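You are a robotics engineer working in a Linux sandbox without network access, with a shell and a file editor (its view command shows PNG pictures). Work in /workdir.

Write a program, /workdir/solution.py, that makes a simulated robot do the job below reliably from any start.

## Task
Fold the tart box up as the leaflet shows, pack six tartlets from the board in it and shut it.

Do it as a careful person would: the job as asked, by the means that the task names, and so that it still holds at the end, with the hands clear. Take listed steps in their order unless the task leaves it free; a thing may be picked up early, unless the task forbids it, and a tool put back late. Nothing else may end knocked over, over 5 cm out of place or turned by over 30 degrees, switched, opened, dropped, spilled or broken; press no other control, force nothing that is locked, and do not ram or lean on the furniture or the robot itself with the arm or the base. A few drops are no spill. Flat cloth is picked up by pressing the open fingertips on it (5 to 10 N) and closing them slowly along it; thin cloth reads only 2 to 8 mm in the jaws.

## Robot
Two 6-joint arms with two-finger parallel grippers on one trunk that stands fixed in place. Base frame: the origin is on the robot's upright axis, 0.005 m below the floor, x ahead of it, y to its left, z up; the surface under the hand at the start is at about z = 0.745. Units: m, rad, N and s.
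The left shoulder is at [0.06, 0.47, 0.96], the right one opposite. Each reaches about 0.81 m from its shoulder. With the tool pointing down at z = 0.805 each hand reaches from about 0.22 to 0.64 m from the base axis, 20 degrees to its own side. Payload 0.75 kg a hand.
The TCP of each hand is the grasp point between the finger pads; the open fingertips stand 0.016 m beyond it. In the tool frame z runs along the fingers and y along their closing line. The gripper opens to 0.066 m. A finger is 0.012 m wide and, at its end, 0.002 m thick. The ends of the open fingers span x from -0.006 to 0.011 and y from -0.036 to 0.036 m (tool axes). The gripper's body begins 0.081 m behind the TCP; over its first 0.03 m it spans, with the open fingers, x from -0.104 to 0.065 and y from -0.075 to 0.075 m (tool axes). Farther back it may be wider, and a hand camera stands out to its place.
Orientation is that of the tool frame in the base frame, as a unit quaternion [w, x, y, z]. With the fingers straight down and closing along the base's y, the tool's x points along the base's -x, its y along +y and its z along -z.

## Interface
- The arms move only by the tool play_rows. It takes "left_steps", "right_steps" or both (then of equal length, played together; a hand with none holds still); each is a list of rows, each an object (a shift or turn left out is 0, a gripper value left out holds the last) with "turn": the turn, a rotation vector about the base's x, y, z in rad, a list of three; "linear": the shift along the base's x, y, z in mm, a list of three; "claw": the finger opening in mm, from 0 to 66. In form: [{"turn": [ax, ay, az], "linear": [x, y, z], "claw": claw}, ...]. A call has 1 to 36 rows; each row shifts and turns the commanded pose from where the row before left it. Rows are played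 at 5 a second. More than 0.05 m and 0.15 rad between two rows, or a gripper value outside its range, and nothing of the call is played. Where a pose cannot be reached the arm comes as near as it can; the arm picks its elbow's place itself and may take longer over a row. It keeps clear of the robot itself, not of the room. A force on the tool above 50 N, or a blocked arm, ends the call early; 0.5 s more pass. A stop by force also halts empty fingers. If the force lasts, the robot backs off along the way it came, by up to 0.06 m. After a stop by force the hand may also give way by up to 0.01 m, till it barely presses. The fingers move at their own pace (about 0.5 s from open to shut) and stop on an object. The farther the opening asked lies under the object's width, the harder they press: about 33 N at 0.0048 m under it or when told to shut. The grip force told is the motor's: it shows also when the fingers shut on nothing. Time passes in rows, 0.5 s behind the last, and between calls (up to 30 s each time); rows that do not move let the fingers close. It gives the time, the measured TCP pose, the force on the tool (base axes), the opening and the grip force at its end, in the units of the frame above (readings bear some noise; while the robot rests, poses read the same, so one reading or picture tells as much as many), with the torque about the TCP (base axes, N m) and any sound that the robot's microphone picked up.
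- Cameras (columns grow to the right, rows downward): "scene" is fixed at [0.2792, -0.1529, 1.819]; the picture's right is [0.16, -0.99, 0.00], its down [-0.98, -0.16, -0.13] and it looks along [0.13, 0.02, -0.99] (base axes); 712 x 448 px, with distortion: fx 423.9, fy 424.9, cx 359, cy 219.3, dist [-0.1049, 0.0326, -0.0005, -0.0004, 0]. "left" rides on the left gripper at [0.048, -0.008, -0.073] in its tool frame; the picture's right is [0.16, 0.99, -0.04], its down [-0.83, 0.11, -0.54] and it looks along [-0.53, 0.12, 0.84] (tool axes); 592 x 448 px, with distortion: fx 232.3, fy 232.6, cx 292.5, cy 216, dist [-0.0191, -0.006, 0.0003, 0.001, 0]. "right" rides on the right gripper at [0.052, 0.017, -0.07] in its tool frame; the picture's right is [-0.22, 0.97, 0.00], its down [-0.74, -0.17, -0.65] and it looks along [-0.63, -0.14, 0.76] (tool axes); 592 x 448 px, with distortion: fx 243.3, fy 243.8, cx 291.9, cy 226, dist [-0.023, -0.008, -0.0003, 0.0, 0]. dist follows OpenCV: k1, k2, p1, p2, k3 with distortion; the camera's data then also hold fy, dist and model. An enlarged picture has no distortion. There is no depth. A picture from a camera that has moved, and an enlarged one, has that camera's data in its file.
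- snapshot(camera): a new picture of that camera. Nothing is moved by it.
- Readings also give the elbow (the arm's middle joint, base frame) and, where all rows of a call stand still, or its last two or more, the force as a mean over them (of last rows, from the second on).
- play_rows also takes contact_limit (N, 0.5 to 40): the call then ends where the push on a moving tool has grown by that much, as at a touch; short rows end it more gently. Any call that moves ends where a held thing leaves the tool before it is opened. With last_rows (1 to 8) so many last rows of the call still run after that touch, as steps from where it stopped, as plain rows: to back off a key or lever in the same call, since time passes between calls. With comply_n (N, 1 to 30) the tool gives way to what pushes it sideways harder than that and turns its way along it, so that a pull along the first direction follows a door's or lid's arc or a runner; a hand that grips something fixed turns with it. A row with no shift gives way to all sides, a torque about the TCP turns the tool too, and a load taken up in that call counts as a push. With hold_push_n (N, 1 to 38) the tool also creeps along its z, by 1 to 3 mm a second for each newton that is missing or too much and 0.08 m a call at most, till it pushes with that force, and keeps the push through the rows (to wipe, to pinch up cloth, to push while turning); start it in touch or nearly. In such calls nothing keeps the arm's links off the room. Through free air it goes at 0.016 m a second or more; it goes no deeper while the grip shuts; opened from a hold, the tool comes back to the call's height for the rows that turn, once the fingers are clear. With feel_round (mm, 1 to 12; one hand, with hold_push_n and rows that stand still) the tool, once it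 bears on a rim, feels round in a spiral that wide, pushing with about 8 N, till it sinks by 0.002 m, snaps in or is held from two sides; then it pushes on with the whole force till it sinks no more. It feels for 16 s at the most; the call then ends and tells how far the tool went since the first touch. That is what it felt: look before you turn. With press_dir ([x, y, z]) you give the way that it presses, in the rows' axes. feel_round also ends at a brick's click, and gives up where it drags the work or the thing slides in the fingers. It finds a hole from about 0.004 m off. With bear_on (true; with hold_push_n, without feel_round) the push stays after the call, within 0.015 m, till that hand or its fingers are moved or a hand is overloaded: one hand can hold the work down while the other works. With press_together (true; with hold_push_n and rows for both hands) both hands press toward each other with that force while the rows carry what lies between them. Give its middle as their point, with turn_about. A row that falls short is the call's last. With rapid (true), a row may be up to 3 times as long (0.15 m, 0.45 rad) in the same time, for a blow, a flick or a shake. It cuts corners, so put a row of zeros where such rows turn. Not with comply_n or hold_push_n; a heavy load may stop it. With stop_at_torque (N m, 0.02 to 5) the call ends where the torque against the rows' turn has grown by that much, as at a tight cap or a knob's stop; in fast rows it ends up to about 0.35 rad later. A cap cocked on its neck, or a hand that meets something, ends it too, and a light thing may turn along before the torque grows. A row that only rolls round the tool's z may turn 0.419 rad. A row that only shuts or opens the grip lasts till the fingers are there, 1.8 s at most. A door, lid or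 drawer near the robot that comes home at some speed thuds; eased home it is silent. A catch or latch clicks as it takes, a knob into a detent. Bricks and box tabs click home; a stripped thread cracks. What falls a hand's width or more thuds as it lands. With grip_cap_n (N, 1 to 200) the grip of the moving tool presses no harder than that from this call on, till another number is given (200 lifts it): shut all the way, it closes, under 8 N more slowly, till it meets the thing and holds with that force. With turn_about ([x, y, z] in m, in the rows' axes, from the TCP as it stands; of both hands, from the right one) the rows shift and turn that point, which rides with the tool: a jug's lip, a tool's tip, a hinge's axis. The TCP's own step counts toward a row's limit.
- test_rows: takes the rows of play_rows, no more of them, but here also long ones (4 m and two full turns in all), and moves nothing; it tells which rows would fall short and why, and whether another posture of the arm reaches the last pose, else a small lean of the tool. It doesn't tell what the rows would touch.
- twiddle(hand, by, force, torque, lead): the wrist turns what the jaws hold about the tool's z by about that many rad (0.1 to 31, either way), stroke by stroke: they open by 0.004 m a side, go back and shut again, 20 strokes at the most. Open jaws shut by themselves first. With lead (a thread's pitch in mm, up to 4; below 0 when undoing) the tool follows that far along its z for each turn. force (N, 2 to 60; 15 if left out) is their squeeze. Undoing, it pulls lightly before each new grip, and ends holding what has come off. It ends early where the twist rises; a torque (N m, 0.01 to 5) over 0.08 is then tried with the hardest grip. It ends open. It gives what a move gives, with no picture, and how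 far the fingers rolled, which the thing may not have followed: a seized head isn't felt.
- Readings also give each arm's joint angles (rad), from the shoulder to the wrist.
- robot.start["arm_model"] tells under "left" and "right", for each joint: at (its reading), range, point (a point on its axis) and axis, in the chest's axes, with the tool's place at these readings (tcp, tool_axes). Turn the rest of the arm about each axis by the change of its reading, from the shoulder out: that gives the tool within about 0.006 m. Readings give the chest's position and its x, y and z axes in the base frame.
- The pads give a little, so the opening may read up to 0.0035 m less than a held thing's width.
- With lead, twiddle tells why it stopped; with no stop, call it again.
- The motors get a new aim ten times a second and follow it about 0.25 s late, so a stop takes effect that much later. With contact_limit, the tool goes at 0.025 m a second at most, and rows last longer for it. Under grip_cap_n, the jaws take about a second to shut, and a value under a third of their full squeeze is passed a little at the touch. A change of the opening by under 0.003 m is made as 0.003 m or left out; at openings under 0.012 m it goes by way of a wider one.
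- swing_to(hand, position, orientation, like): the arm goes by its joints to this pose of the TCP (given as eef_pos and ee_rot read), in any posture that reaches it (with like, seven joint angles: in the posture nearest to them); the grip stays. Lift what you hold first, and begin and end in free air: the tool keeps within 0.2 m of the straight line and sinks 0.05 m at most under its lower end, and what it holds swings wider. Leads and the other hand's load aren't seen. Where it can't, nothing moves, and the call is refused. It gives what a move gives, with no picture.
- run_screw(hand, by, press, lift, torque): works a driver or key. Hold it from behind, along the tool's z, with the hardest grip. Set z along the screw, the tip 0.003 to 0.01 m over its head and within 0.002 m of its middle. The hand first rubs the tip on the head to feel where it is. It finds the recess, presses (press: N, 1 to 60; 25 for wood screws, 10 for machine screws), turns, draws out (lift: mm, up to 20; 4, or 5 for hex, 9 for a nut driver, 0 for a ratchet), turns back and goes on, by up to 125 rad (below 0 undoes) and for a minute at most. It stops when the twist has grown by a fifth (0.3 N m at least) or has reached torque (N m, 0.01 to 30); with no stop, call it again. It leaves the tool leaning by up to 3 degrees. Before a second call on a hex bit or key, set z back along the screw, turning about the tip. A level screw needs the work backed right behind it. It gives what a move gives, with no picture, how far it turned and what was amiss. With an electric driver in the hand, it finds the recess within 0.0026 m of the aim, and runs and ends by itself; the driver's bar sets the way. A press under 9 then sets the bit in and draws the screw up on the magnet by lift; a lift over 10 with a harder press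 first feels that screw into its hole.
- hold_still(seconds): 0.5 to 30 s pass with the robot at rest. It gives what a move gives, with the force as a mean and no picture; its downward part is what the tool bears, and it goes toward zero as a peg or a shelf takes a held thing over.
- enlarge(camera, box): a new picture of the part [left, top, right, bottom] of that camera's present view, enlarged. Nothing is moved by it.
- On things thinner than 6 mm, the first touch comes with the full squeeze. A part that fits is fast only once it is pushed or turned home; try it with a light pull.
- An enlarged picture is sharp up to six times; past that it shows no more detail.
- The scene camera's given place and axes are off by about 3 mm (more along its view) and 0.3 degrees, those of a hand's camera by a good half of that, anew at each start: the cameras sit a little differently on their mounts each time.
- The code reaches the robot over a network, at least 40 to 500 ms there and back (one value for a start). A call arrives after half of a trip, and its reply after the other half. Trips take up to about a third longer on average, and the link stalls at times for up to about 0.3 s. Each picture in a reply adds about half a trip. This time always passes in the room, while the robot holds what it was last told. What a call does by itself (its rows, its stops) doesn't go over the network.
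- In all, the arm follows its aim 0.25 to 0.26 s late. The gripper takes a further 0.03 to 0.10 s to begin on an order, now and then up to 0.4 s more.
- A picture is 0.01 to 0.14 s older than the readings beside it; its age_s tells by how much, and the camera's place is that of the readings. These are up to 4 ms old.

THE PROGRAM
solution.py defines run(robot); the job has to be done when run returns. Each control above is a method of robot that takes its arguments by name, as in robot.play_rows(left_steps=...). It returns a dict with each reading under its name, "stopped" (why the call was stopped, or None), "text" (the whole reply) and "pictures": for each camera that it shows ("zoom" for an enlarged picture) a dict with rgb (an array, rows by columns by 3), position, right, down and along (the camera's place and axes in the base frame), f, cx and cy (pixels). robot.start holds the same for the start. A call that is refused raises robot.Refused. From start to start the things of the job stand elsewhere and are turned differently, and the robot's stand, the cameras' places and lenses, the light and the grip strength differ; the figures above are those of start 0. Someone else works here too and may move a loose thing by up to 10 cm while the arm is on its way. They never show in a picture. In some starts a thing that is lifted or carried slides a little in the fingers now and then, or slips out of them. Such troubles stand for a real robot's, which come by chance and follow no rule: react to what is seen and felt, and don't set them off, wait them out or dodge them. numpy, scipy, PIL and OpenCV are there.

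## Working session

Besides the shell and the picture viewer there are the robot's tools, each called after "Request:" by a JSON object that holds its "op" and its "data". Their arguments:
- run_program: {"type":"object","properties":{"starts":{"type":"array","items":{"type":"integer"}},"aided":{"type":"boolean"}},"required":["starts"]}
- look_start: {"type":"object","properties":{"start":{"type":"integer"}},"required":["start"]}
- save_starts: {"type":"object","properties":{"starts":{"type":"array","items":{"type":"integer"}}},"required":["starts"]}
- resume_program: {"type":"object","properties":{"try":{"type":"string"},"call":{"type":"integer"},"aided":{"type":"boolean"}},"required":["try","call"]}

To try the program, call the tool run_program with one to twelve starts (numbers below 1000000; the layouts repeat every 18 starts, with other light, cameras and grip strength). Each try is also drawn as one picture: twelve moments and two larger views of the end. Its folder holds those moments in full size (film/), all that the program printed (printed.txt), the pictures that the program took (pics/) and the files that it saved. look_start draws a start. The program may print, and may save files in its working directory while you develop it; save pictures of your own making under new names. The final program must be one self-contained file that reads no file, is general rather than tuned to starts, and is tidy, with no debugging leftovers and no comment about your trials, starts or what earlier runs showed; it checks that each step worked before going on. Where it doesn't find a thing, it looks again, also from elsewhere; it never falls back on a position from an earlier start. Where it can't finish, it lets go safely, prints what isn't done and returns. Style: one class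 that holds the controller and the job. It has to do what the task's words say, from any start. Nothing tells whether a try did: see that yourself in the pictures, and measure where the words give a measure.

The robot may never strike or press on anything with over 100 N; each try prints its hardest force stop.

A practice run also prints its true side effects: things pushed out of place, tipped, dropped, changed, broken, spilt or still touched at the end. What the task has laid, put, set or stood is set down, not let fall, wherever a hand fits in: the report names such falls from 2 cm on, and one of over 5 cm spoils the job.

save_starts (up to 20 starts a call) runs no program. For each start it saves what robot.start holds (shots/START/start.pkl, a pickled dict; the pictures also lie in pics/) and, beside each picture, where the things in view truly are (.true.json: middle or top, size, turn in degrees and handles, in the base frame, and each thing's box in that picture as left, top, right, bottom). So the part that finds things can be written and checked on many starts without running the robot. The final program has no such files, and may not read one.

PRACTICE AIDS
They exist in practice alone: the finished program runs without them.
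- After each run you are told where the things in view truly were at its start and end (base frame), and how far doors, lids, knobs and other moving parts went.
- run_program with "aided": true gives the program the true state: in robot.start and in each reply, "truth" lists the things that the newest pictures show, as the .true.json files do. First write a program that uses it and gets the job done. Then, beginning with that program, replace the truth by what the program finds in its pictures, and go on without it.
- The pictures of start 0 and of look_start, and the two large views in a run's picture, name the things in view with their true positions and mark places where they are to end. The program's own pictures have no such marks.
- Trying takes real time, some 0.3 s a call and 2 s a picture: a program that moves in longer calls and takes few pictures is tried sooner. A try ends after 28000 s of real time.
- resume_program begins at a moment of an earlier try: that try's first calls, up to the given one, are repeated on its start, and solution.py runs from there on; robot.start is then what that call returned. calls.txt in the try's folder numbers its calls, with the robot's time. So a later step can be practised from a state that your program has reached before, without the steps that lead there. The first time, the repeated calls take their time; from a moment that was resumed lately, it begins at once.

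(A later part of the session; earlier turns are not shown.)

```bash
cd /workdir && cat src/i_pack.py
```

```text
    # ---- Packing

    def filling_fit(self, picture, floor, places, margin):
        """A grid around some places, and how well each point fits the round yellow filling of a tartlet standing at this height."""
        low, high = places[:, :2].min(0) - margin, places[:, :2].max(0) + margin
        grid = np.dstack(np.mgrid[low[0]:high[0], low[1]:high[1]])
        view = self.top_view(picture, floor + TARTLET_HEIGHT - 2, grid)
        slope = np.array(np.gradient(cv2.GaussianBlur(np.log(np.maximum(view @ vec(1, 1, -1), 0) + 20), (0, 0), 0.6)))
        offsets = np.mgrid[-25:26, -25:26]
        ring = np.exp(-(np.hypot(*offsets) - FILLING_RADIUS) ** 2 / 0.8)
        inwards = -offsets * ring / ring.sum() / FILLING_RADIUS
        fit = sum(cv2.filter2D(part / (np.hypot(*slope) + 0.02), -1, kernel) for part, kernel in zip(slope, inwards))
        return grid, fit * (cv2.blur(yellowness(view), (25, 25)) > 0.18)

    def find_tartlets(self, picture, floor, places, margin):
        """The tartlets near some places that stand at about this height: x, y and the height of their foot over the table."""
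        grid, fit = self.filling_fit(picture, floor, places, margin)
        peaks = (fit > FILLING_FIT) & (fit == cv2.dilate(fit, np.ones((41, 41))))
        found, eye = grid[peaks][np.argsort(-fit[peaks])], self.camera(picture)[0]
        feet = np.where(self.in_box(found), CARD, BOARD * on_grid(self.board, found))
        return np.c_[found + (found - eye[:2]) * ((floor - feet) / (eye[2] - self.table))[:, None], feet]

    def see_tartlets(self):
        """Map the table anew, and tell where the tartlets stand. Those that the scene camera doesn't show are sought from above."""
        def views():
            for margin in (100, 250):
                yield self.close_up(np.c_[area, np.full(len(area), self.table)], margin), BOARD, area, margin
            yield self.view_from_above(self.box[:2], 190), CARD, area[-1:], 130
            yield self.view_from_above(area.mean(0), 250), BOARD, area, 150

        self.map_table(self.picture("scene"))
        area, tartlets = np.r_[GRID[self.board > 0], [self.box[:2]]], np.zeros((0, 3))
        for view in views():
            for tartlet in self.find_tartlets(*view):
                if (np.linalg.norm(tartlets - tartlet, axis=1) > 30).all():
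                    tartlets = np.r_[tartlets, [tartlet]]
            if len(tartlets) >= len(SEATS):
                break
            print("only", len(tartlets))  # DEV
        tartlets = tartlets[:len(SEATS)]
        for tartlet in tartlets[~self.in_box(tartlets)]:
            self.heights[np.linalg.norm(GRID - tartlet[:2], axis=2) < TARTLET_RADIUS + 10] = tartlet[2] + TARTLET_HEIGHT
        return tartlets

    def in_box(self, places):
        return (abs((places[:, :2] - self.box[:2]) @ self.box_frame()[1][:2, :2]) < (96, 86)).all(1)

    def on_tartlet(self, place, yaw, lean, claw):
        """The fingers on both sides of a tartlet, the hand leaning about the line they close on."""
        axes = about(Z, yaw) @ about(Y, lean) @ tool_axes(-Z, Y)
        return waypoint(place + Z * (self.table + 19) + axes[:, 2] * 9.5, axes, claw, speed=12)

    def plan_transfer(self, tartlets, movable, goal, yaws):
        """The hand, the tartlet and the way of least effort to bring one of the movable tartlets to the goal."""
        def cost(hand, place, yaw, lean, claw, others):
            point = self.on_tartlet(place, yaw, lean, claw)
            effort = self.effort(hand, [shifted(point, Z * (CARRY_HEIGHT - place[2])), point])
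            if effort > 100 or self.joints(hand, point["tcp"], point["axes"], JOINT_GIVE) is None:
                return np.inf
            tops = np.c_[tartlets[others] + Z * (self.table + TARTLET_HEIGHT), np.full(others.sum(), TARTLET_RADIUS)]
            return effort + np.interp(finger_room(point, np.r_[tops, rim]), (-20, -2, 3, 10), (600, 60, 15, 0))

        rim, inside, plans = np.c_[self.box_outline(), np.ones(len(RIM_POINT))], self.in_box(tartlets), []
        endings = sorted((cost(hand, goal, yaw, lean, 57, ~(movable & inside)), hand, yaw, lean)
                         for hand in HANDS for yaw in yaws for lean in range(-36, 37, 9))
        for end_cost, hand, yaw, lean in endings:
            if end_cost < min([200] + [plan[0] for plan in plans]):
                for k in np.flatnonzero(movable):
                    opening, others = 58 if inside[k] else 66, np.arange(len(tartlets)) != k
                    passed = (np.linalg.norm(np.linspace(tartlets[k], goal, 40)[:, None] - tartlets[others], axis=2).min(0) < 42).sum()
                    plans += [(end_cost + cost(hand, tartlets[k], yaw + twist, lean, opening, others) + abs(twist) / 20 + 8 * passed,
                               hand, k, yaw, twist, lean, opening) for twist in range(-165, 166, 15)]
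        for total, hand, k, yaw, twist, lean, opening in sorted(plans)[:200]:
            stations = np.r_[[(*tartlets[k], yaw + twist)],
                             np.linspace((*tartlets[k, :2], CARRY_HEIGHT, yaw + twist), (*goal[:2], CARRY_HEIGHT, yaw), 6), [(*goal, yaw)]]
            way = [self.on_tartlet(station[:3], station[3], lean, TARTLET_GRIP) for station in stations]
            if total < 250 + 250 * inside[k] and self.effort(hand, way) < 100:
                print("transfer", hand, round(total), tartlets[k], round(yaw), twist, lean)  # DEV
                return hand, tartlets[k], way, opening
        return None

    def tartlet_offset(self, hand, place, least_fit=FILLING_FIT):
        """How far from a place the hand's camera sees a tartlet, or None. Its known size gives its height."""
        picture, found = self.picture(hand), []
        for rise in range(-9, 10):
            grid, fit = self.filling_fit(picture, place[2] + rise, place[None], 42)
            fit *= np.linalg.norm(grid - place[:2], axis=2) < 16
            found.append((fit.max(), *(grid.reshape(-1, 2)[fit.argmax()] - place[:2]), rise))
        print("offset", np.round(max(found), 2).tolist())  # DEV
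        return np.array(max(found)[1:]) if max(found)[0] > least_fit else None

    def holds_tartlet(self, hand):
        tcp, axes = self.pose(hand)
        middle, ring = tcp + axes @ vec(3, 0, 7.5), np.c_[cos(np.arange(0, 360, 20)), sin(np.arange(0, 360, 20))]
        view = self.top_view(self.picture(hand), middle[2] - self.table, middle[:2] + np.multiply.outer((4, 8, 12), ring))
        print("holds", np.percentile(yellowness(view) * 100, (10, 50)).round(), round(self.gap(hand), 1), self.reading[hand + "_grip_force"])  # DEV
        return self.reading[hand + "_grip_force"] > 0.6 or np.median(yellowness(view)) > 0.23

    def bring(self, hand, way):
        """Move with a tartlet. So light a grip is at times felt as lost, so the camera decides whether it is."""
        for _ in range(6):
            try:
                self.settle(hand, way, 2.5, carrying=True)
                return True
            except Trouble:
                self.move(**{hand: [shifted(self.here(hand), Z * max(45 - self.tip_height(hand), 0), claw=TARTLET_GRIP, speed=5)]})
                if not self.holds_tartlet(hand):
                    return False
                way = way[np.argmin([np.linalg.norm(point["tcp"] - self.pose(hand)[0]) for point in way]):]
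        self.settle(hand, way, 2.5)
        return True

    def transfer(self, hand, tartlet, way, opening, aside=np.zeros(3)):
        """Carry a tartlet along a way, low and lightly held, and tell whether it got there.

        It comes down `aside` of its goal, clear of its neighbours, and is then eased over.
        """
        self.approach(hand, [dict(way[1], claw=opening)] * 2)
        offset = self.tartlet_offset(hand, tartlet)
        if offset is None:
            return False
        way = [shifted(point, offset if k < 2 else offset * Z) for k, point in enumerate(way)]
        grasp = way[0]
        self.settle(hand, [shifted(grasp, Z * 20, claw=opening)], 2.5)
        nearer = self.tartlet_offset(hand, tartlet, 0.5)
        if nearer is None or np.linalg.norm((nearer - offset)[:2]) > 6:
            return False
        self.settle(hand, [dict(grasp, claw=opening)], 2.5)
        self.move(**{hand: [grasp] * 8}, grip_cap_n=2)
        down = shifted(way[-1], -self.lag(hand) * Z)
        held = (self.bring(hand, [shifted(grasp, Z * 24, speed=5)]) and self.holds_tartlet(hand)
                and self.bring(hand, [*way[1:-2], shifted(way[-2], aside), shifted(down, aside + Z * 28)]) and self.holds_tartlet(hand)
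                and self.bring(hand, [shifted(down, aside + Z * 5), shifted(down, Z * 4, speed=4)]))
        if held:
            self.move(**{hand: [dict(down, speed=2)]})
        released = dict(self.here(hand), claw=57)
        self.move(**{hand: [released] * 5})
        self.move(**{hand: [shifted(released, Z * 14, speed=4), self.aloft(hand, released)]})
        return held

    def pass_on(self, tartlets, movable):
        """Set a tartlet down on the part of the board that the other hand reaches."""
        spots = GRID[depth_in(self.board) > 34]
        spots = spots[(np.linalg.norm(spots[:, None] - tartlets[:, :2], axis=2) > 66).all(1)]
        for spot in spots[np.linalg.norm(spots - SHOULDER["left"][:2], axis=1).argsort()][:200:20]:
            plan = self.plan_transfer(tartlets, movable, np.r_[spot, BOARD], range(0, 360, 30))
            if plan:
                self.transfer(*plan)
                self.park(plan[0])
                return
        raise Trouble("no tartlet is in reach")

    def pack(self):
        """Fill the seats. Only a tartlet that was set down counts; one that slipped into the box is taken up again."""
        if not self.filled.any():
            self.carry("packing")
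        for _ in range(20):
            self.look({"back wall": 4})
            tartlets = self.see_tartlets()
            origin, axes = self.box_frame()
            seats = origin * (1, 1, 0) + SEATS @ axes.T
            seated = np.linalg.norm(tartlets[:, None] - seats, axis=2) < 16
            self.filled &= seated.any(0)
            if self.filled.all() or len(tartlets) != 6: print("tarts", ((tartlets - origin) @ axes)[self.in_box(tartlets), :2].round().astype(int).tolist(), len(tartlets))  # DEV
            if self.filled.all():
                return
            seat, loose = self.filled.argmin(), ~seated[:, self.filled].any(1)
            astray = loose & self.in_box(tartlets)
            plan = self.plan_transfer(tartlets, astray if astray.any() else loose, seats[seat], self.box[2] + vec(0, 180))
            if plan:
                self.filled[seat] = self.transfer(*plan, axes @ X * 6 * np.sign(SEATS[seat, 0]))
                self.park(plan[0])
            else:
                self.pass_on(tartlets, loose)
        raise Trouble("the tartlets are not all in the box")
```

```bash
cd /workdir && ls && wc -l src/* && cat mk.sh mkfinal.sh st.sh && cat dev/x1.py
```

```text
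__pycache__
dev
final_v1.py
fl.sh
last.sh
mk.sh
mkfinal.sh
mont.py
o.sh
old
pics
pr.sh
runs
shots
solution.py
src
src_104
st.sh
start0
   171 src/a_head.py
   121 src/b_vis.py
   407 src/c_ctl.py
   255 src/d_see.py
    82 src/e_plan.py
   174 src/f_flap.py
   172 src/g_front.py
    81 src/h_back.py
   176 src/i_pack.py
   117 src/j_shut.py
    38 src/k_run.py
  1794 total
#!/bin/bash
# usage: mk.sh exp.py [run-number mark]   (dev build; with run+mark embeds the saved state for resume_program)
cd /workdir; cat src/[a-w]_*.py dev/harness.py $1 > solution.py
if [ -n "$2" ]; then python3 - <<P >> solution.py
import zlib,glob,pickle,sys
d=sorted(glob.glob('runs/$2*'))[0]; b=open(d+'/state_$3.pkl','rb').read(); print('STATE=%r'%b); print(d,pickle.loads(zlib.decompress(b))['n'],file=sys.stderr)
P
fi
python3 -m py_compile solution.py
#!/bin/bash
cd /workdir; cat src/[a-w]_*.py | grep -v '# DEV' > solution.py
printf '\n\ndef run(robot):\n    TartBoxJob(robot).run()\n' >> solution.py
python3 -m py_compile solution.py && python3 -m pyflakes solution.py 2>/dev/null; wc solution.py
#!/bin/bash
# st.sh run : one-line status per start
for d in /workdir/runs/$1*; do echo "${d##*_}: $(grep -h '^== mark' $d/out.txt | tail -2 | head -1 | cut -d' ' -f3-) | $(grep -h '^TROUBLE\|^Trouble\|held up\|Error\|^REFUSED\|^Not done\|^Packing\|^Shutting' $d/out.txt | sed 's/ (the readings are from after the stop)//; s/; the commanded pose is now the measured one//; s/.run., .exp., //' | cut -c1-${2:-130} | uniq -c | tr -s ' ' | tr '\n' ';')"; done
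AIDED=False
QUIET|={'tuck_lid_flap','lower_lid','let_go','roll_front_wall'}
NAMES='cal sides ears front back packed shut'.split()
def exp(g):
    if not STATE: g.wake(*HANDS)
    k=NAMES.index({'be':'front','flat':'front'}.get(g.stage,g.stage))+1 if STATE else 0
    for n,(what,f) in list(zip(NAMES,g.steps()))[k:]:
        if not g.attempt(what,f): print('Not done',n); return
        g.mark(n)
```

```bash
cd /workdir && cat src/a_head* src/c_ctl* src/k_run*
```

```text
"""Fold the tart box, pack six tartlets in it and shut it."""
import re

import cv2
import numpy as np
from scipy.spatial.transform import Rotation


def vec(*values):
    return np.array(values, float)


def unit(v):
    v = np.asarray(v, float)
    return v / (np.linalg.norm(v, axis=-1, keepdims=True) + 1e-12)


def sin(degrees):
    return np.sin(np.radians(degrees))


def cos(degrees):
    return np.cos(np.radians(degrees))


def bearing(v):
    return np.degrees(np.arctan2(v[1], v[0]))


def turn(rotation_vector):
    return cv2.Rodrigues(np.asarray(rotation_vector, float))[0]


def about(axis, degrees):
    return turn(np.radians(degrees) * np.asarray(axis, float))


def rotvec(matrix):
    return Rotation.from_matrix(matrix).as_rotvec()


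def tool_axes(along, closing):
    """The tool's orientation from the way its fingers point and the line they close on."""
    z = unit(along)
    y = unit(closing - z * (closing @ z))
    return np.c_[np.cross(y, z), y, z]


X, Y, Z = np.eye(3)
HANDS = ("left", "right")

# The arms. All lengths in this program are in mm.
SHOULDER = {"left": vec(60, 470, 960), "right": vec(60, -470, 960)}
JOINT_SIGN = {"left": vec(-1, 1, 1, -1, 1, -1), "right": np.ones(6)}
UPPER_ARM, FOREARM, HAND, ELBOW_CRANK = 305.85, 300.0, 199.8, 0.196
JOINT_LOW = vec(-3.054, -1.815, 0.26, -3.054, 0.26, -3.054)      # elbow and wrist stay short of straight
JOINT_HIGH = vec(3.054, 1.22, 3.106, 3.054, 2.199, 3.054)
JOINT_GIVE = 0.05                                               # how far past these a joint may stray
JOINT_STICTION = vec(3.8, 12.5, 8.5, 3, 2.5, 5) / 1000          # rad
JOINT_STIFFNESS = vec(90, 235, 220, 70, 130, 25) * 1000         # N mm / rad


def forward(hand, q):
    """The TCP's place and axes, and the Jacobian of its place and turn."""
    swivel = turn(Z * q[0])
    elbow = SHOULDER[hand] + swivel @ turn(Y * (q[1] + ELBOW_CRANK)) @ Z * UPPER_ARM
    forearm = swivel @ turn(Y * (q[1] + q[2])) @ turn(Z * q[3])
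    wrist = elbow + forearm[:, 2] * FOREARM
    axes = forearm @ turn(Y * q[4]) @ turn(Z * q[5])
    tcp = wrist + axes[:, 2] * HAND
    spins = np.array([Z, swivel[:, 1], swivel[:, 1], forearm[:, 2], forearm[:, 1], axes[:, 2]])
    pivots = np.array([SHOULDER[hand], SHOULDER[hand], elbow, wrist, wrist, wrist])
    return tcp, axes, spins, pivots


def inverse(hand, tcp, axes):
    """The joint angles for a TCP pose, or None beyond the arm's length."""
    wrist = tcp - axes[:, 2] * HAND - SHOULDER[hand]
    c = (wrist @ wrist - UPPER_ARM ** 2 - FOREARM ** 2) / (2 * UPPER_ARM * FOREARM)
    if abs(c) > 1:
        return None
    bend = np.arccos(c)
    swivel = np.arctan2(wrist[1], wrist[0])
    lift = np.arctan2(np.hypot(*wrist[:2]), wrist[2]) - np.arctan2(FOREARM * np.sin(bend), UPPER_ARM + FOREARM * c)
    m = (turn(Z * swivel) @ turn(Y * (lift + bend))).T @ axes
    return vec(swivel, lift - ELBOW_CRANK, bend + ELBOW_CRANK, np.arctan2(m[1, 2], m[0, 2]),
               np.arccos(np.clip(m[2, 2], -1, 1)), np.arctan2(m[2, 1], -m[2, 0]))


# The blank, laid flat: x runs across it, y from the front wall to the lid, and the origin is under the
# middle of the base. Each panel: its parent, the way out over its crease, the crease's distance, its corners.
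CARD = 3.2


def strip(near_half, near, far_half, far):
    return [(-near_half, near), (near_half, near), (far_half, far), (-far_half, far)]


PANELS = {
    "base": (None, Y, 0, strip(96.5, -86.5, 96.5, 86.5)),
    "front wall": ("base", -Y, 86.5, strip(98.1, -86.5, 98.1, -133.5)),
    "wall top": ("front wall", -Y, 133.5, strip(93.8, -133.5, 93.5, -140.5)),
    "inner wall": ("wall top", -Y, 140.5, strip(93.5, -140.5, 90.8, -185.3)),
    "back wall": ("base", Y, 86.5, strip(96.6, 86.5, 96.6, 134.3)),
    "lid": ("back wall", Y, 134.3, strip(92.7, 134.3, 92.7, 297)),
    "lid flap": ("lid", Y, 297, strip(87.6, 297, 75.3, 336)),
}
SIDES = {-1: "left", 1: "right"}
for _sign, _side in SIDES.items():
    for _name, _parent, _out, _crease, _corners in (
            ("side", "base", X * _sign, 96.5, [(96.5, -83.5), (143.7, -83.5), (143.7, 83.5), (96.5, 83.5)]),
            ("front ear", _side + " side", -Y, 83.3, [(100.3, -83.3), (100.3, -143), (131.4, -143), (141.7, -123.2), (141.7, -83.3)]),
            ("back ear", _side + " side", Y, 83.3, [(100.3, 83.3), (100.3, 138), (131.5, 138), (141.7, 117.8), (141.7, 83.3)]),
            ("tab", "inner wall", -Y, 185.3, [(35.5, -185.3), (38, -188.3), (68.5, -188.3), (71, -185.3)]),
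            ("lid wing", "lid", X * _sign, 92.7, [(92.7, 138), (107, 146.7), (115, 155), (123.3, 167.5), (131.3, 183.5),
                                                 (131.3, 275), (92.7, 290.5)])):
        PANELS[_side + " " + _name] = (_parent, _out, _crease, [(x * _sign, y) for x, y in _corners])
LID_ANGLES, LID_SPRUNG, LID_ESCAPED = {"back wall": 3, "lid": 6, "lid flap": 8}, (53, 52, 55), (82, 48, 65)
FRONT_ANGLES = {"front wall": 8, "wall top": 15, "inner wall": 15, "left side": 5, "right side": 5, "left front ear": 5, "right front ear": 5}
FRONT_SPRUNG = (46, 40, 10, 75, 75, 85, 85)
LID_HOLDS = [(sense, aside) for sense in (1, -1) for aside in (0, 10, 20, -10)]
SIDE_WALLS = ("left side", "right side")
FRONT_STEPS = SIDE_WALLS + ("left front ear", "right front ear", "front")
CREASES = [name for name in PANELS if name != "base" and not name.endswith("tab")]


def rest_angle(folded):
    """What is left of a fold when the card has sprung back."""
    return 0.63 * (folded - 12)


def on_lid(above, span):
    """A fingertip's y and z on the lid, `span` from its crease, when it is `above` degrees from shut."""
    return vec(86.5, 49.4) + span * vec(-cos(above), sin(above)) + 2.6 * vec(sin(above), cos(above))


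def on_lid_flap(above, folded, span=25):
    return on_lid(above, 162.7) - on_lid(above, 0) + on_lid(above - folded, span)


def panel_frames(angles):
    """For each panel, the turn and shift that take it from the flat blank to the box with these crease angles."""
    frames = {"base": (np.eye(3), np.zeros(3))}
    for name, (parent, out, crease, _) in list(PANELS.items())[1:]:
        axes, shift = frames[parent]
        if angles.get(name):
            fold, pivot = about(vec(out[1], -out[0], 0), angles[name]), out * crease + Z * CARD / 2
            axes, shift = axes @ fold, shift + axes @ (pivot - fold @ pivot)
        frames[name] = axes, shift
    return frames


def panel_edges(corners):
    """Start, end and outward normal of each edge of a convex panel, halfway through the card."""
    start = np.c_[corners, np.full(len(corners), CARD / 2)]
    end = np.roll(start, -1, 0)
    out = unit(np.cross(end - start, Z))
    return start, end, out * np.sign(((start - start.mean(0)) * out).sum(1))[:, None]


def rim_points(spacing=4.0):
    """Points along all panels' edges: panel number, place and outward normal."""
    found = []
    for number, panel in enumerate(PANELS.values()):
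        for a, b, out in zip(*panel_edges(panel[3])):
            count = int(np.linalg.norm(b - a) / spacing) - 1
            found += [(number, a + (b - a) * (k + 1) / (count + 1), out) for k in range(count)]
    return [np.array(column) for column in zip(*found)]


RIM_PANEL, RIM_POINT, RIM_OUT = rim_points()


class Trouble(Exception):
    """A step did not go as it should."""


def gravity_sag(hand, q):
    """How far each joint gives under the arm's weight."""
    _, axes, spins, pivots = forward(hand, q)
    links = (unit(pivots[2] - pivots[1]), unit(pivots[3] - pivots[2]), axes[:, 2])
    gives = (vec(0, 13, 0, 0, 0, 0), vec(0, 9, 10, 0, 0, 0), vec(0, 3, 3, 6, 6, 0))
    return (sum(spins @ np.cross(link, -Z) * give for link, give in zip(links, gives)) + vec(0, 0, 3, 0, 2, 0)) / 1000


def waypoint(at, axes, claw, finger=0, gap=None, push=(0, 0, 0), speed=20.0):
    """A fingertip (finger -1 or 1, 0 for midway) at a place, pushing with a force, reached at `speed` mm a row."""
    tip = vec(3, finger * ((claw if gap is None else gap) / 2 + 1), 16)
    return dict(tcp=at - axes @ tip, axes=axes, tip=tip, claw=float(claw), push=np.asarray(push, float), speed=speed)


def backed(point, by, claw):
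    return dict(point, tcp=point["tcp"] - point["axes"][:, 2] * by, claw=claw, push=np.zeros(3), speed=20.0)


def shifted(point, by, **changes):
    return dict(point, tcp=point["tcp"] + by, **changes)


def taking(point, opening):
    """The way in to pinch something at a waypoint."""
    return [backed(point, 50, opening), backed(point, 0, opening)] + [backed(point, 0, 0)] * 4


def leaving(point):
    """The way to ease a pinch and draw back."""
    return [backed(point, 0, claw) for claw in (0, 8, 14, 24, 24)] + [backed(point, 45, 24)]


def pinching(way, opening):
    return taking(way[0], opening) + way + leaving(way[-1])


BOARD, TARTLET_HEIGHT, TARTLET_RADIUS, FILLING_RADIUS = 12.0, 22.0, 25.0, 19.8
FILLING_FIT = 0.63      # a round shape that fits worse is no tartlet
TARTLET_GRIP = 44.0     # the opening at which the fingers hold a tartlet without denting it
CARRY_HEIGHT = 64.0     # of a tartlet's foot, which just clears the walls
SEATS = np.array([(x, y, CARD) for x in (0, 56, -56) for y in (33, -31)])
PLINTH_EDGE, PLINTH_TOP = 181.0, 875.0
BEYOND_REACH = 1000.0
HARDEST_PUSH = 41.0     # N, as the motors feel it
HAND_HULL = np.array([(x, y, z) for x, half, z in ((3, 36, 16), (-18, 22, -38), (24, 22, -38), (-25, 70, -75), (25, 70, -75), (-25, 70, -115),
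                                                   (25, 70, -115), (-115, 25, -100), (-115, 25, -145), (50, 25, -70), (-30, 35, -200), (30, 35, -200))
                      for y in (-half, half)], float)
HAND_BALLS = np.array([(3, 0, 0, 20), (0, -25, -45, 35), (0, 25, -45, 35), (0, -55, -95, 32), (0, 0, -95, 35), (0, 55, -95, 32),
                       (-85, 0, -122, 36), (-78, 0, -95, 29), (57, 0, -78, 25), (0, 0, -150, 48), (0, 0, -200, 48)], float)
PARKING_SWIVELS = {"left": (47, -85), "right": (-25, -55, 85)}
WORK_AREA = np.array([(230, -380), (680, 560)], float)
LANE = (300.0, 410.0)
ARM_ERRORS = vec(*[2.5] * 6, 8, 8, 8, 1.5, 1.5, 1.5, 0.2, 0.2, 0.2)
CELL = 4.0
GRID = np.dstack(np.meshgrid(np.arange(60, 900, CELL), np.arange(-600, 1000, CELL), indexing="ij"))


def on_grid(image, places):
    cells = np.clip(np.round((places[..., :2] - GRID[0, 0]) / CELL).astype(int), 0, np.array(image.shape[:2]) - 1)
    return image[cells[..., 0], cells[..., 1]]


def depth_in(mask):
    return CELL * cv2.distanceTransform(mask.astype(np.uint8), cv2.DIST_L2, 5)


def on_boxes(boxes, x, y):
    """Where a point of the box lies on the table, for each of several places of the box."""
    c, s = cos(boxes[:, 2]), sin(boxes[:, 2])
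    return boxes[:, :2] + np.c_[x * c - y * s, x * s + y * c]


def finger_room(point, posts):
    """How far the fingers are from upright posts (x, y, top, radius)."""
    skin = np.array([(3 + (5.5 + 0.39 * up) * across, side * (point["claw"] / 2 + 2 + 0.36 * up), 16 - up)
                     for up in (0, 7, 14, 26, 38, 50) for across in (-1, 0, 1) for side in (-1, 1)])
    away = (point["tcp"] + skin @ point["axes"].T)[:, None] - posts[:, :3]
    return np.maximum(np.linalg.norm(away[..., :2], axis=2) - posts[:, 3], away[..., 2]).min()


def hand_balls(way):
    return np.array([point["tcp"] + HAND_BALLS[:, :3] @ point["axes"].T for point in way])


def room_between(left, right):
    return (np.linalg.norm(left[:, None, :, None] - right[None, :, None], axis=-1) - HAND_BALLS[:, 3:] - HAND_BALLS[:, 3]).min()


def crowding(lefts, rights):
    """For each pair of the hands' ways, a cost that grows as they come near each other."""
    rights = list(map(hand_balls, rights))
    room = [[room_between(left, right) for right in rights] for left in map(hand_balls, lefts)]
    return np.interp(room, (-100, 0, 25, 70), (3000, 110, 22, 0))


class TartBoxJob:
    def __init__(self, robot):
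        self.robot = robot
        self.reading = robot.start
        self.errors = {hand: np.zeros(15) for hand in HANDS}    # joint zeros, base shift, camera shift and turn
        self.commanded = {hand: self.read_pose(hand) for hand in HANDS}
        self.wanted = {hand: self.pose(hand) for hand in HANDS}
        self.claw = {hand: None for hand in HANDS}
        self.push = {hand: np.zeros(3) for hand in HANDS}
        self.lead = {hand: np.outer((1, -1), JOINT_STICTION) for hand in HANDS}    # of the command, going up and down
        self.heading = {hand: np.zeros(6) for hand in HANDS}
        self.vigour = dict.fromkeys(HANDS, 1.0)                 # the share of a wanted push that is given
        self.clicks = 0
        self.table = 745.0
        self.overview = self.picture("scene", robot.start)
        self.parking = {hand: self.parking_place(hand) for hand in HANDS}
        self.box = np.zeros(3)                                  # x, y, yaw
        self.angles = dict.fromkeys(CREASES, 0.0)
        self.heights = np.zeros(GRID.shape[:2])                 # of what else stands on the table
        self.support = self.board = np.zeros(GRID.shape[:2], np.uint8)
        self.filled = np.zeros(len(SEATS), bool)

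    # ---- Arms

    def call(self, control, **arguments):
        reply = getattr(self.robot, control)(**arguments)
        if "left_eef_pos" in reply:
            self.reading = reply
            self.clicks += "".join(re.findall("heard.*", reply["text"])).count("click")
        return reply

    def read_pose(self, hand):
        w, x, y, z = self.reading[hand + "_ee_rot"]
        return np.array(self.reading[hand + "_eef_pos"]) * 1000, Rotation.from_quat([x, y, z, w]).as_matrix()

    def motors(self, hand):
        coarse = np.delete(self.reading[hand + "_joint angles"], 2) * JOINT_SIGN[hand]
        fine = inverse(hand, *self.read_pose(hand))
        return fine if fine is not None and abs(fine - coarse).max() < 0.02 else coarse

    def pose(self, hand, motors=None, errors=None):
        """Where the TCP truly is."""
        errors = self.errors[hand] if errors is None else errors
        tcp, axes = forward(hand, (self.motors(hand) if motors is None else motors) + np.radians(errors[:6]))[:2]
        return tcp + errors[6:9], axes

    def lag(self, hand):
        """How far the hand is short of where it is wanted, in the box's axes."""
        return (self.wanted[hand][0] - self.pose(hand)[0]) @ self.box_frame()[1]

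    def gap(self, hand):
        return float(np.clip(self.reading[hand + "_finger_gap"] * 1000, 0, 66))

    def tip_height(self, hand, finger=0):
        tcp, axes = self.pose(hand)
        return (tcp + axes @ vec(3, finger * (self.gap(hand) / 2 + 1), 16))[2] - self.table

    def joints(self, hand, tcp, axes, margin=0.0):
        """The motor angles that truly give this pose, or None where the arm can't take it."""
        q = inverse(hand, tcp - self.errors[hand][6:9], axes)
        if q is None:
            return None
        q = q - np.radians(self.errors[hand][:6])
        return q if (q > JOINT_LOW + margin).all() and (q < JOINT_HIGH - margin).all() else None
< truncated lines 337-364 >
...n_reach(hand, point) for point in way)) + np.interp(min(map(self.headroom, way)), (5, 14), (2, 0))
        lean = sum(np.hypot(*point["axes"][:2, 2]) for point in (way[0], way[-1]))
        return 100 * bool(shortfall) + 20 * (shortfall + tight + lean) + 3 * swings[0].max()

    def best_ways(self, then_left=(), **choices):
        """Of several ways for one hand or both: those of least effort that keep the hands apart."""
        ways = [choices.get(hand) or [[dict(tcp=self.wanted[hand][0], axes=self.wanted[hand][1], push=self.push[hand])]] for hand in HANDS]
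        cost = np.add.outer(*([self.effort(hand, way) for way in own] for hand, own in zip(HANDS, ways)))
        best = np.unravel_index((cost + crowding(*ways) + (crowding([then_left], ways[1]) if then_left else 0)).argmin(), cost.shape)
        room = [round(room_between(hand_balls(w), hand_balls(ways[1][best[1]]))) for w in (ways[0][best[0]], then_left) if w]  # DEV
        if cost[best] > 100 or min(room) < 10: print("plan", round(cost[best]), *room)  # DEV
        if cost[best] >= 10 * BEYOND_REACH:
            raise Trouble("the box is out of reach")
        chosen = [own[k] for hand, own, k in zip(HANDS, ways, best) if hand in choices]
        return chosen if len(chosen) > 1 else chosen[0]

    def command(self, hand, q, push):
        """The pose to command so that the joints come to q, allowing for their sag, their friction and the push wanted."""
        lead = (self.lead[hand] * (1 + np.outer((1, -1), self.heading[hand]))).mean(0)
        if push.any():
            tcp, _, spins, pivots = forward(hand, q)
            levers, force = np.cross(spins, tcp - pivots), np.linalg.norm(push)
            friction = np.linalg.solve(np.c_[levers, spins], lead * JOINT_STIFFNESS)[:3] @ push / force
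            lead = lead + levers @ push * np.clip((HARDEST_PUSH - friction) / force, 0.5, 1) * self.vigour[hand] / JOINT_STIFFNESS
        return forward(hand, np.clip(q - gravity_sag(hand, q) + lead, JOINT_LOW + 0.01, JOINT_HIGH - 0.03))[:2]

    def play(self, commands, options):
        """Play as many of the commands (for each hand: place, axes, opening) as one call takes. Returns the rest, and why it stopped."""
        rows, done = {hand + "_steps": [] for hand in commands[0]}, []
        for number, command in enumerate(commands):
            steps = {hand: (tcp - self.commanded[hand][0], rotvec(axes @ self.commanded[hand][1].T)) for hand, (tcp, axes, _) in command.items()}
            count = int(max(max(np.linalg.norm(shift) / 49, np.linalg.norm(spin) / 0.148) for shift, spin in steps.values())) + 1
            if len(done) + count > 36:
                break
            for hand, (tcp, axes, claw) in command.items():
                row = {"linear": list(steps[hand][0] / count), "turn": list(steps[hand][1] / count)}
                rows[hand + "_steps"] += [row if claw in (None, self.claw[hand]) else dict(row, claw=claw)] + [row] * (count - 1)
                self.commanded[hand], self.claw[hand] = (tcp, axes), claw
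            done += [number] * count
        reply = self.call("play_rows", **rows, **options)
        if reply["stopped"] or "out of reach" in reply["text"]:
            self.wake(*commands[0])
        if not reply["stopped"]:
            return commands[done[-1] + 1:], None
        row = re.search(r"stopped in row (\d+)", reply["text"])
        return commands[done[:int(row[1]) if row else None][-1]:], reply["stopped"]

    def path(self, hand, way):
        """Joint angles, opening and push, row by row. A waypoint with no speed is reached by the joints' own way."""
        (tcp, axes), push = self.wanted[hand], self.push[hand]
        q = self.joints(hand, tcp, axes, -JOINT_GIVE)
        steps = [(self.motors(hand) if q is None else q, self.claw[hand], push)]
        for point in way:
            begin, q0 = tcp + axes @ point["tip"], steps[-1][0]
            shift, spin = point["tcp"] + point["axes"] @ point["tip"] - begin, rotvec(point["axes"] @ axes.T)
            q1 = self.joints(hand, point["tcp"], point["axes"], -JOINT_GIVE)
            if q1 is None:
                raise Trouble(f"the {hand} arm can't reach there")
            if point["speed"]:
                count = int(max(np.linalg.norm(shift) / point["speed"], np.linalg.norm(spin) / 0.1)) + 1
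            else:
                count = int(max(np.linalg.norm(shift) / 40, np.linalg.norm(spin) / 0.13, abs(q1 - q0).max() / 0.18)) + 1
            eased = point is way[-1] and np.linalg.norm(shift) > 8 * count
            for part in np.r_[1:count, [count - 0.4, count - 0.1] if eased else [], count] / count:
                now = turn(spin * part) @ axes
                q = self.joints(hand, begin + shift * part - now @ point["tip"], now, -JOINT_GIVE) if point["speed"] else q0 + (q1 - q0) * part
                if q is None or abs(q - steps[-1][0]).max() > 1:
                    raise Trouble(f"the {hand} arm can't follow that way")
                steps.append((q, point["claw"], push + (point["push"] - push) * part))
            tcp, axes, push = point["tcp"], point["axes"], point["push"]
        return steps

    def move(self, left=(), right=(), carrying=False, **options):
        """Take one hand or both through waypoints."""
        ways = {hand: list(way) for hand, way in zip(HANDS, (left, right)) if len(way)}
        paths = {hand: self.path(hand, way) for hand, way in ways.items()}
        tracks = {hand: [] for hand in ways}
        for hand, path in paths.items():
            if path[-1][1] != path[-2][1]:
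                path.append(path[-1])
            # The fingers answer a row sooner than the arm does, so they are told a row later.
            for (q_before, claw, _), (q, _, push) in zip(path, path[1:]):
                self.heading[hand] = np.clip(self.heading[hand] + (q - q_before) / 0.002, -1, 1)
                tracks[hand].append((*self.command(hand, q, push), claw))
            last = ways[hand][-1]
            self.wanted[hand], self.push[hand] = (last["tcp"], last["axes"]), last["push"]
        commands = [{hand: track[min(k, len(track) - 1)] for hand, track in tracks.items()} for k in range(max(map(len, tracks.values()), default=0))]
        stops = 0
        while commands:
            commands, why = self.play(commands, options)
            stops += bool(why)
            # Card that parts from a finger while it is being folded stops a call too; the fold then goes on.
            if why and (carrying or stops > 4 or "left the tool" not in why):
                for hand in ways:
                    self.wanted[hand], self.push[hand] = self.pose(hand), np.zeros(3)
                    self.vigour[hand] *= 0.85 if "force" in why else 1
                raise Trouble(why)
        for hand in ways:
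            felt = np.linalg.norm(self.reading[hand + "_contact_force"])
            self.vigour[hand] = max(self.vigour[hand] * min((HARDEST_PUSH - 5) / (felt + 0.1), 1), 0.7)

    def settle(self, hand, way, within=1.5, **options):
        """Move through free air, then nudge the joints that friction has left off their aim."""
        for _ in range(4):
            self.move(**{hand: way}, **options)
            off = self.joints(hand, *self.wanted[hand], -JOINT_GIVE) - self.motors(hand)
            heading, usual = self.heading[hand], np.outer((1, -1), JOINT_STICTION)
            learnt = np.array([heading == 1, heading == -1]) * off * np.where(off * heading > 0, 0.7, 0.4)
            self.lead[hand] = np.clip(self.lead[hand] + learnt, usual - 0.012, usual + 0.012)
            if np.linalg.norm(self.pose(hand)[0] - self.wanted[hand][0]) < within:
                return
            self.heading[hand], way = np.where(abs(off) > 0.001, np.sign(off), 0), way[-1:]

    def here(self, hand):
        tcp, axes = self.wanted[hand]
        return waypoint(tcp + axes @ vec(3, 0, 16), axes, self.gap(hand) if self.claw[hand] is None else self.claw[hand])

    def aloft(self, hand, point):
        """The waypoint raised clear of the box and the plinth, and drawn towards the shoulder as far as the arm needs it."""
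        top = self.table + max(place_points(panel_frames(self.angles), RIM_PANEL, RIM_POINT)[:, 2].max(), 50)
        hull = point["tcp"] + HAND_HULL @ point["axes"].T
        tcp = point["tcp"] + Z * max((np.maximum(top, PLINTH_TOP * (hull[:, 0] < PLINTH_EDGE + 10)) + 35 - hull[:, 2]).max(), 0)
        for back in range(0, 100, 8):
            nearer = tcp + unit((SHOULDER[hand] - tcp + HAND * point["axes"][:, 2]) * (1, 1, 0)) * back
            q = self.joints(hand, nearer, point["axes"])
            if q is not None and q[2] > JOINT_LOW[2] + 0.1:
                return dict(point, tcp=nearer, push=np.zeros(3), speed=0)
        return dict(point, speed=0)

    def route(self, hand, point):
        """The way to a waypoint over everything that lies on the table."""
        ends = [self.aloft(hand, self.here(hand)), self.aloft(hand, point)]
        first, last = (self.joints(hand, end["tcp"], end["axes"]) for end in ends)
        if first is None or last is None:
            return [ends[1], dict(point, speed=0)]
        middle = np.linspace(first, last, int(abs(last - first).max() / 0.7) + 2)
        # The arm swivels in that half of the way in which it is drawn in.
        middle[:, 0] = np.interp(np.linspace(0, 2, len(middle)) - (last[2] > first[2]), (0, 1), (first[0], last[0]))
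        middle = [self.pose(hand, q) for q in middle[1:-1]]
        return [ends[0], *(self.aloft(hand, dict(ends[1], tcp=tcp, axes=axes)) for tcp, axes in middle), ends[1], dict(point, speed=0)]

    def travel(self, hand, point):
        self.move(**{hand: self.route(hand, point) + [point]})

    def approach(self, hand, way, within=2.5):
        """Come to rest at the second waypoint of a way, by way of the first."""
        self.lead[hand] = np.outer((1, -1), JOINT_STICTION)
        self.settle(hand, self.route(hand, way[0]) + [dict(way[1], speed=20)], within, grip_cap_n=200)

    def follow(self, hand, way, within=2.5):
        self.approach(hand, way, within)
        self.move(**{hand: way[2:]})

    def parking_place(self, hand):
        """Where the arm waits without hiding the work from the scene camera."""
        def out_of_view(point):
            tcp, _, _, pivots = forward(hand, self.joints(hand, point["tcp"], point["axes"]))
            arm, eye = np.r_[np.linspace(pivots[2], pivots[3], 4), np.linspace(pivots[3], tcp, 4)], self.camera(self.overview)[0]
            shadow, nearness = self.shadow(arm)[:, :2], (eye[2] - arm[:, 2]) / (eye[2] - self.table)
            return min((np.maximum(WORK_AREA[0] - shadow, shadow - WORK_AREA[1]).max(1) * nearness).min(), 70)

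        swivels = [about(Z, degrees) for degrees in PARKING_SWIVELS[hand]]
        return max((waypoint(SHOULDER[hand] + swivel @ vec(250, 0, 20), swivel @ tool_axes(-Z, Y), 66) for swivel in swivels), key=out_of_view)

    def park(self, *hands):
        self.move(**{hand: self.route(hand, self.parking[hand]) for hand in hands if not self.is_parked(hand)})

    def is_parked(self, hand):
        return np.linalg.norm(self.wanted[hand][0] - self.parking[hand]["tcp"]) < 1

    def hover(self, hand, place, closings, height):
        """Hold the open hand over a place, for its camera to see it."""
        ahead = unit((place - SHOULDER[hand]) * (1, 1, 0))
        alongs = [ahead * sin(lean) - Z * cos(lean) for lean in range(0, 51, 10)]
        self.travel(hand, min((waypoint(place - along * height, tool_axes(along, closing), 66, speed=0) for along in alongs for closing in closings),
                              key=lambda point: self.effort(hand, [point])))

    def let_go(self):
        """Stop pushing, open each hand, draw it back the way it points, and park it."""
        def staying(hand):
            self.wanted[hand] = self.pose(hand)
            return self.here(hand)

        for hand in HANDS:
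            for _ in range(3):
                ways = {other: [staying(other)] for other in HANDS if self.push[other].any()}
                way = [backed(staying(hand), by, min(self.gap(hand) + wider, 66))
                       for by, wider in ((0, 6), (0, 12), (0, 24), (0, 24), (20, 24), (45, 24))]
                ways[hand] = [point for point in way if self.shortfall(hand, point) < BEYOND_REACH]
                try:
                    self.move(**ways)
                    self.park(hand)
                    break
                except Trouble as trouble:
                    print(f"The {hand} hand is held up: {trouble}")

    def wake(self, *loose):
        """Give both arms known commanded poses, which a stop resets. The loose hands stay where they are; others keep their aim."""
        def swing(hand):
            tcp, axes = self.commanded[hand]
            x, y, z, w = Rotation.from_matrix(axes).as_quat()
            try:
                return not self.call("swing_to", hand=hand, position=list(tcp / 1000), orientation=[w, x, y, z],
                                     like=list(self.reading[hand + "_joint angles"]))["stopped"]
            except self.robot.Refused:
                print("REFUSED", hand)  # DEV
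                self.commanded[hand] = self.read_pose(hand)
                return True

        for hand in loose:
            self.heading[hand], self.claw[hand] = np.zeros(6), None
            self.commanded[hand] = self.command(hand, self.motors(hand), np.zeros(3))
        for _ in range(3):
            if all(map(swing, HANDS)):
                return

    # ---- The job

    def survey(self):
        self.park(*HANDS)
        self.find_blank()
        self.map_table(self.picture("scene"))
        for hand, views in (("left", 8), ("right", 6)):
            self.calibrate(hand, views)
            self.park(hand)
        self.look()
        self.see_tartlets()

    def attempt(self, what, step):
        """Do a step of the job; after a trouble, let go and begin it again."""
        for _ in range(3):
            self.vigour = dict.fromkeys(HANDS, 1.0)
            try:
                step()
                return True
            except (Trouble, self.robot.Refused) as trouble:
                print(f"Trouble {what}: {trouble}")
                self.let_go()
        return False

    def steps(self):
        return (("finding the box", self.survey), ("folding the sides", self.fold_sides), ("folding the front ears", self.fold_front_ears),
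                ("folding the front wall", self.fold_front_wall), ("folding the back and the lid's flaps", self.fold_back),
                ("packing the tartlets", self.pack), ("shutting the lid", self.shut_lid))

    def run(self):
        self.wake(*HANDS)
        steps = self.steps()
        for number, (what, step) in enumerate(steps):
            if not self.attempt(what, step):
                print("Not done:", ", ".join(what for what, _ in steps[number:]))
                return
        print("The box is folded, packed and shut.")
```

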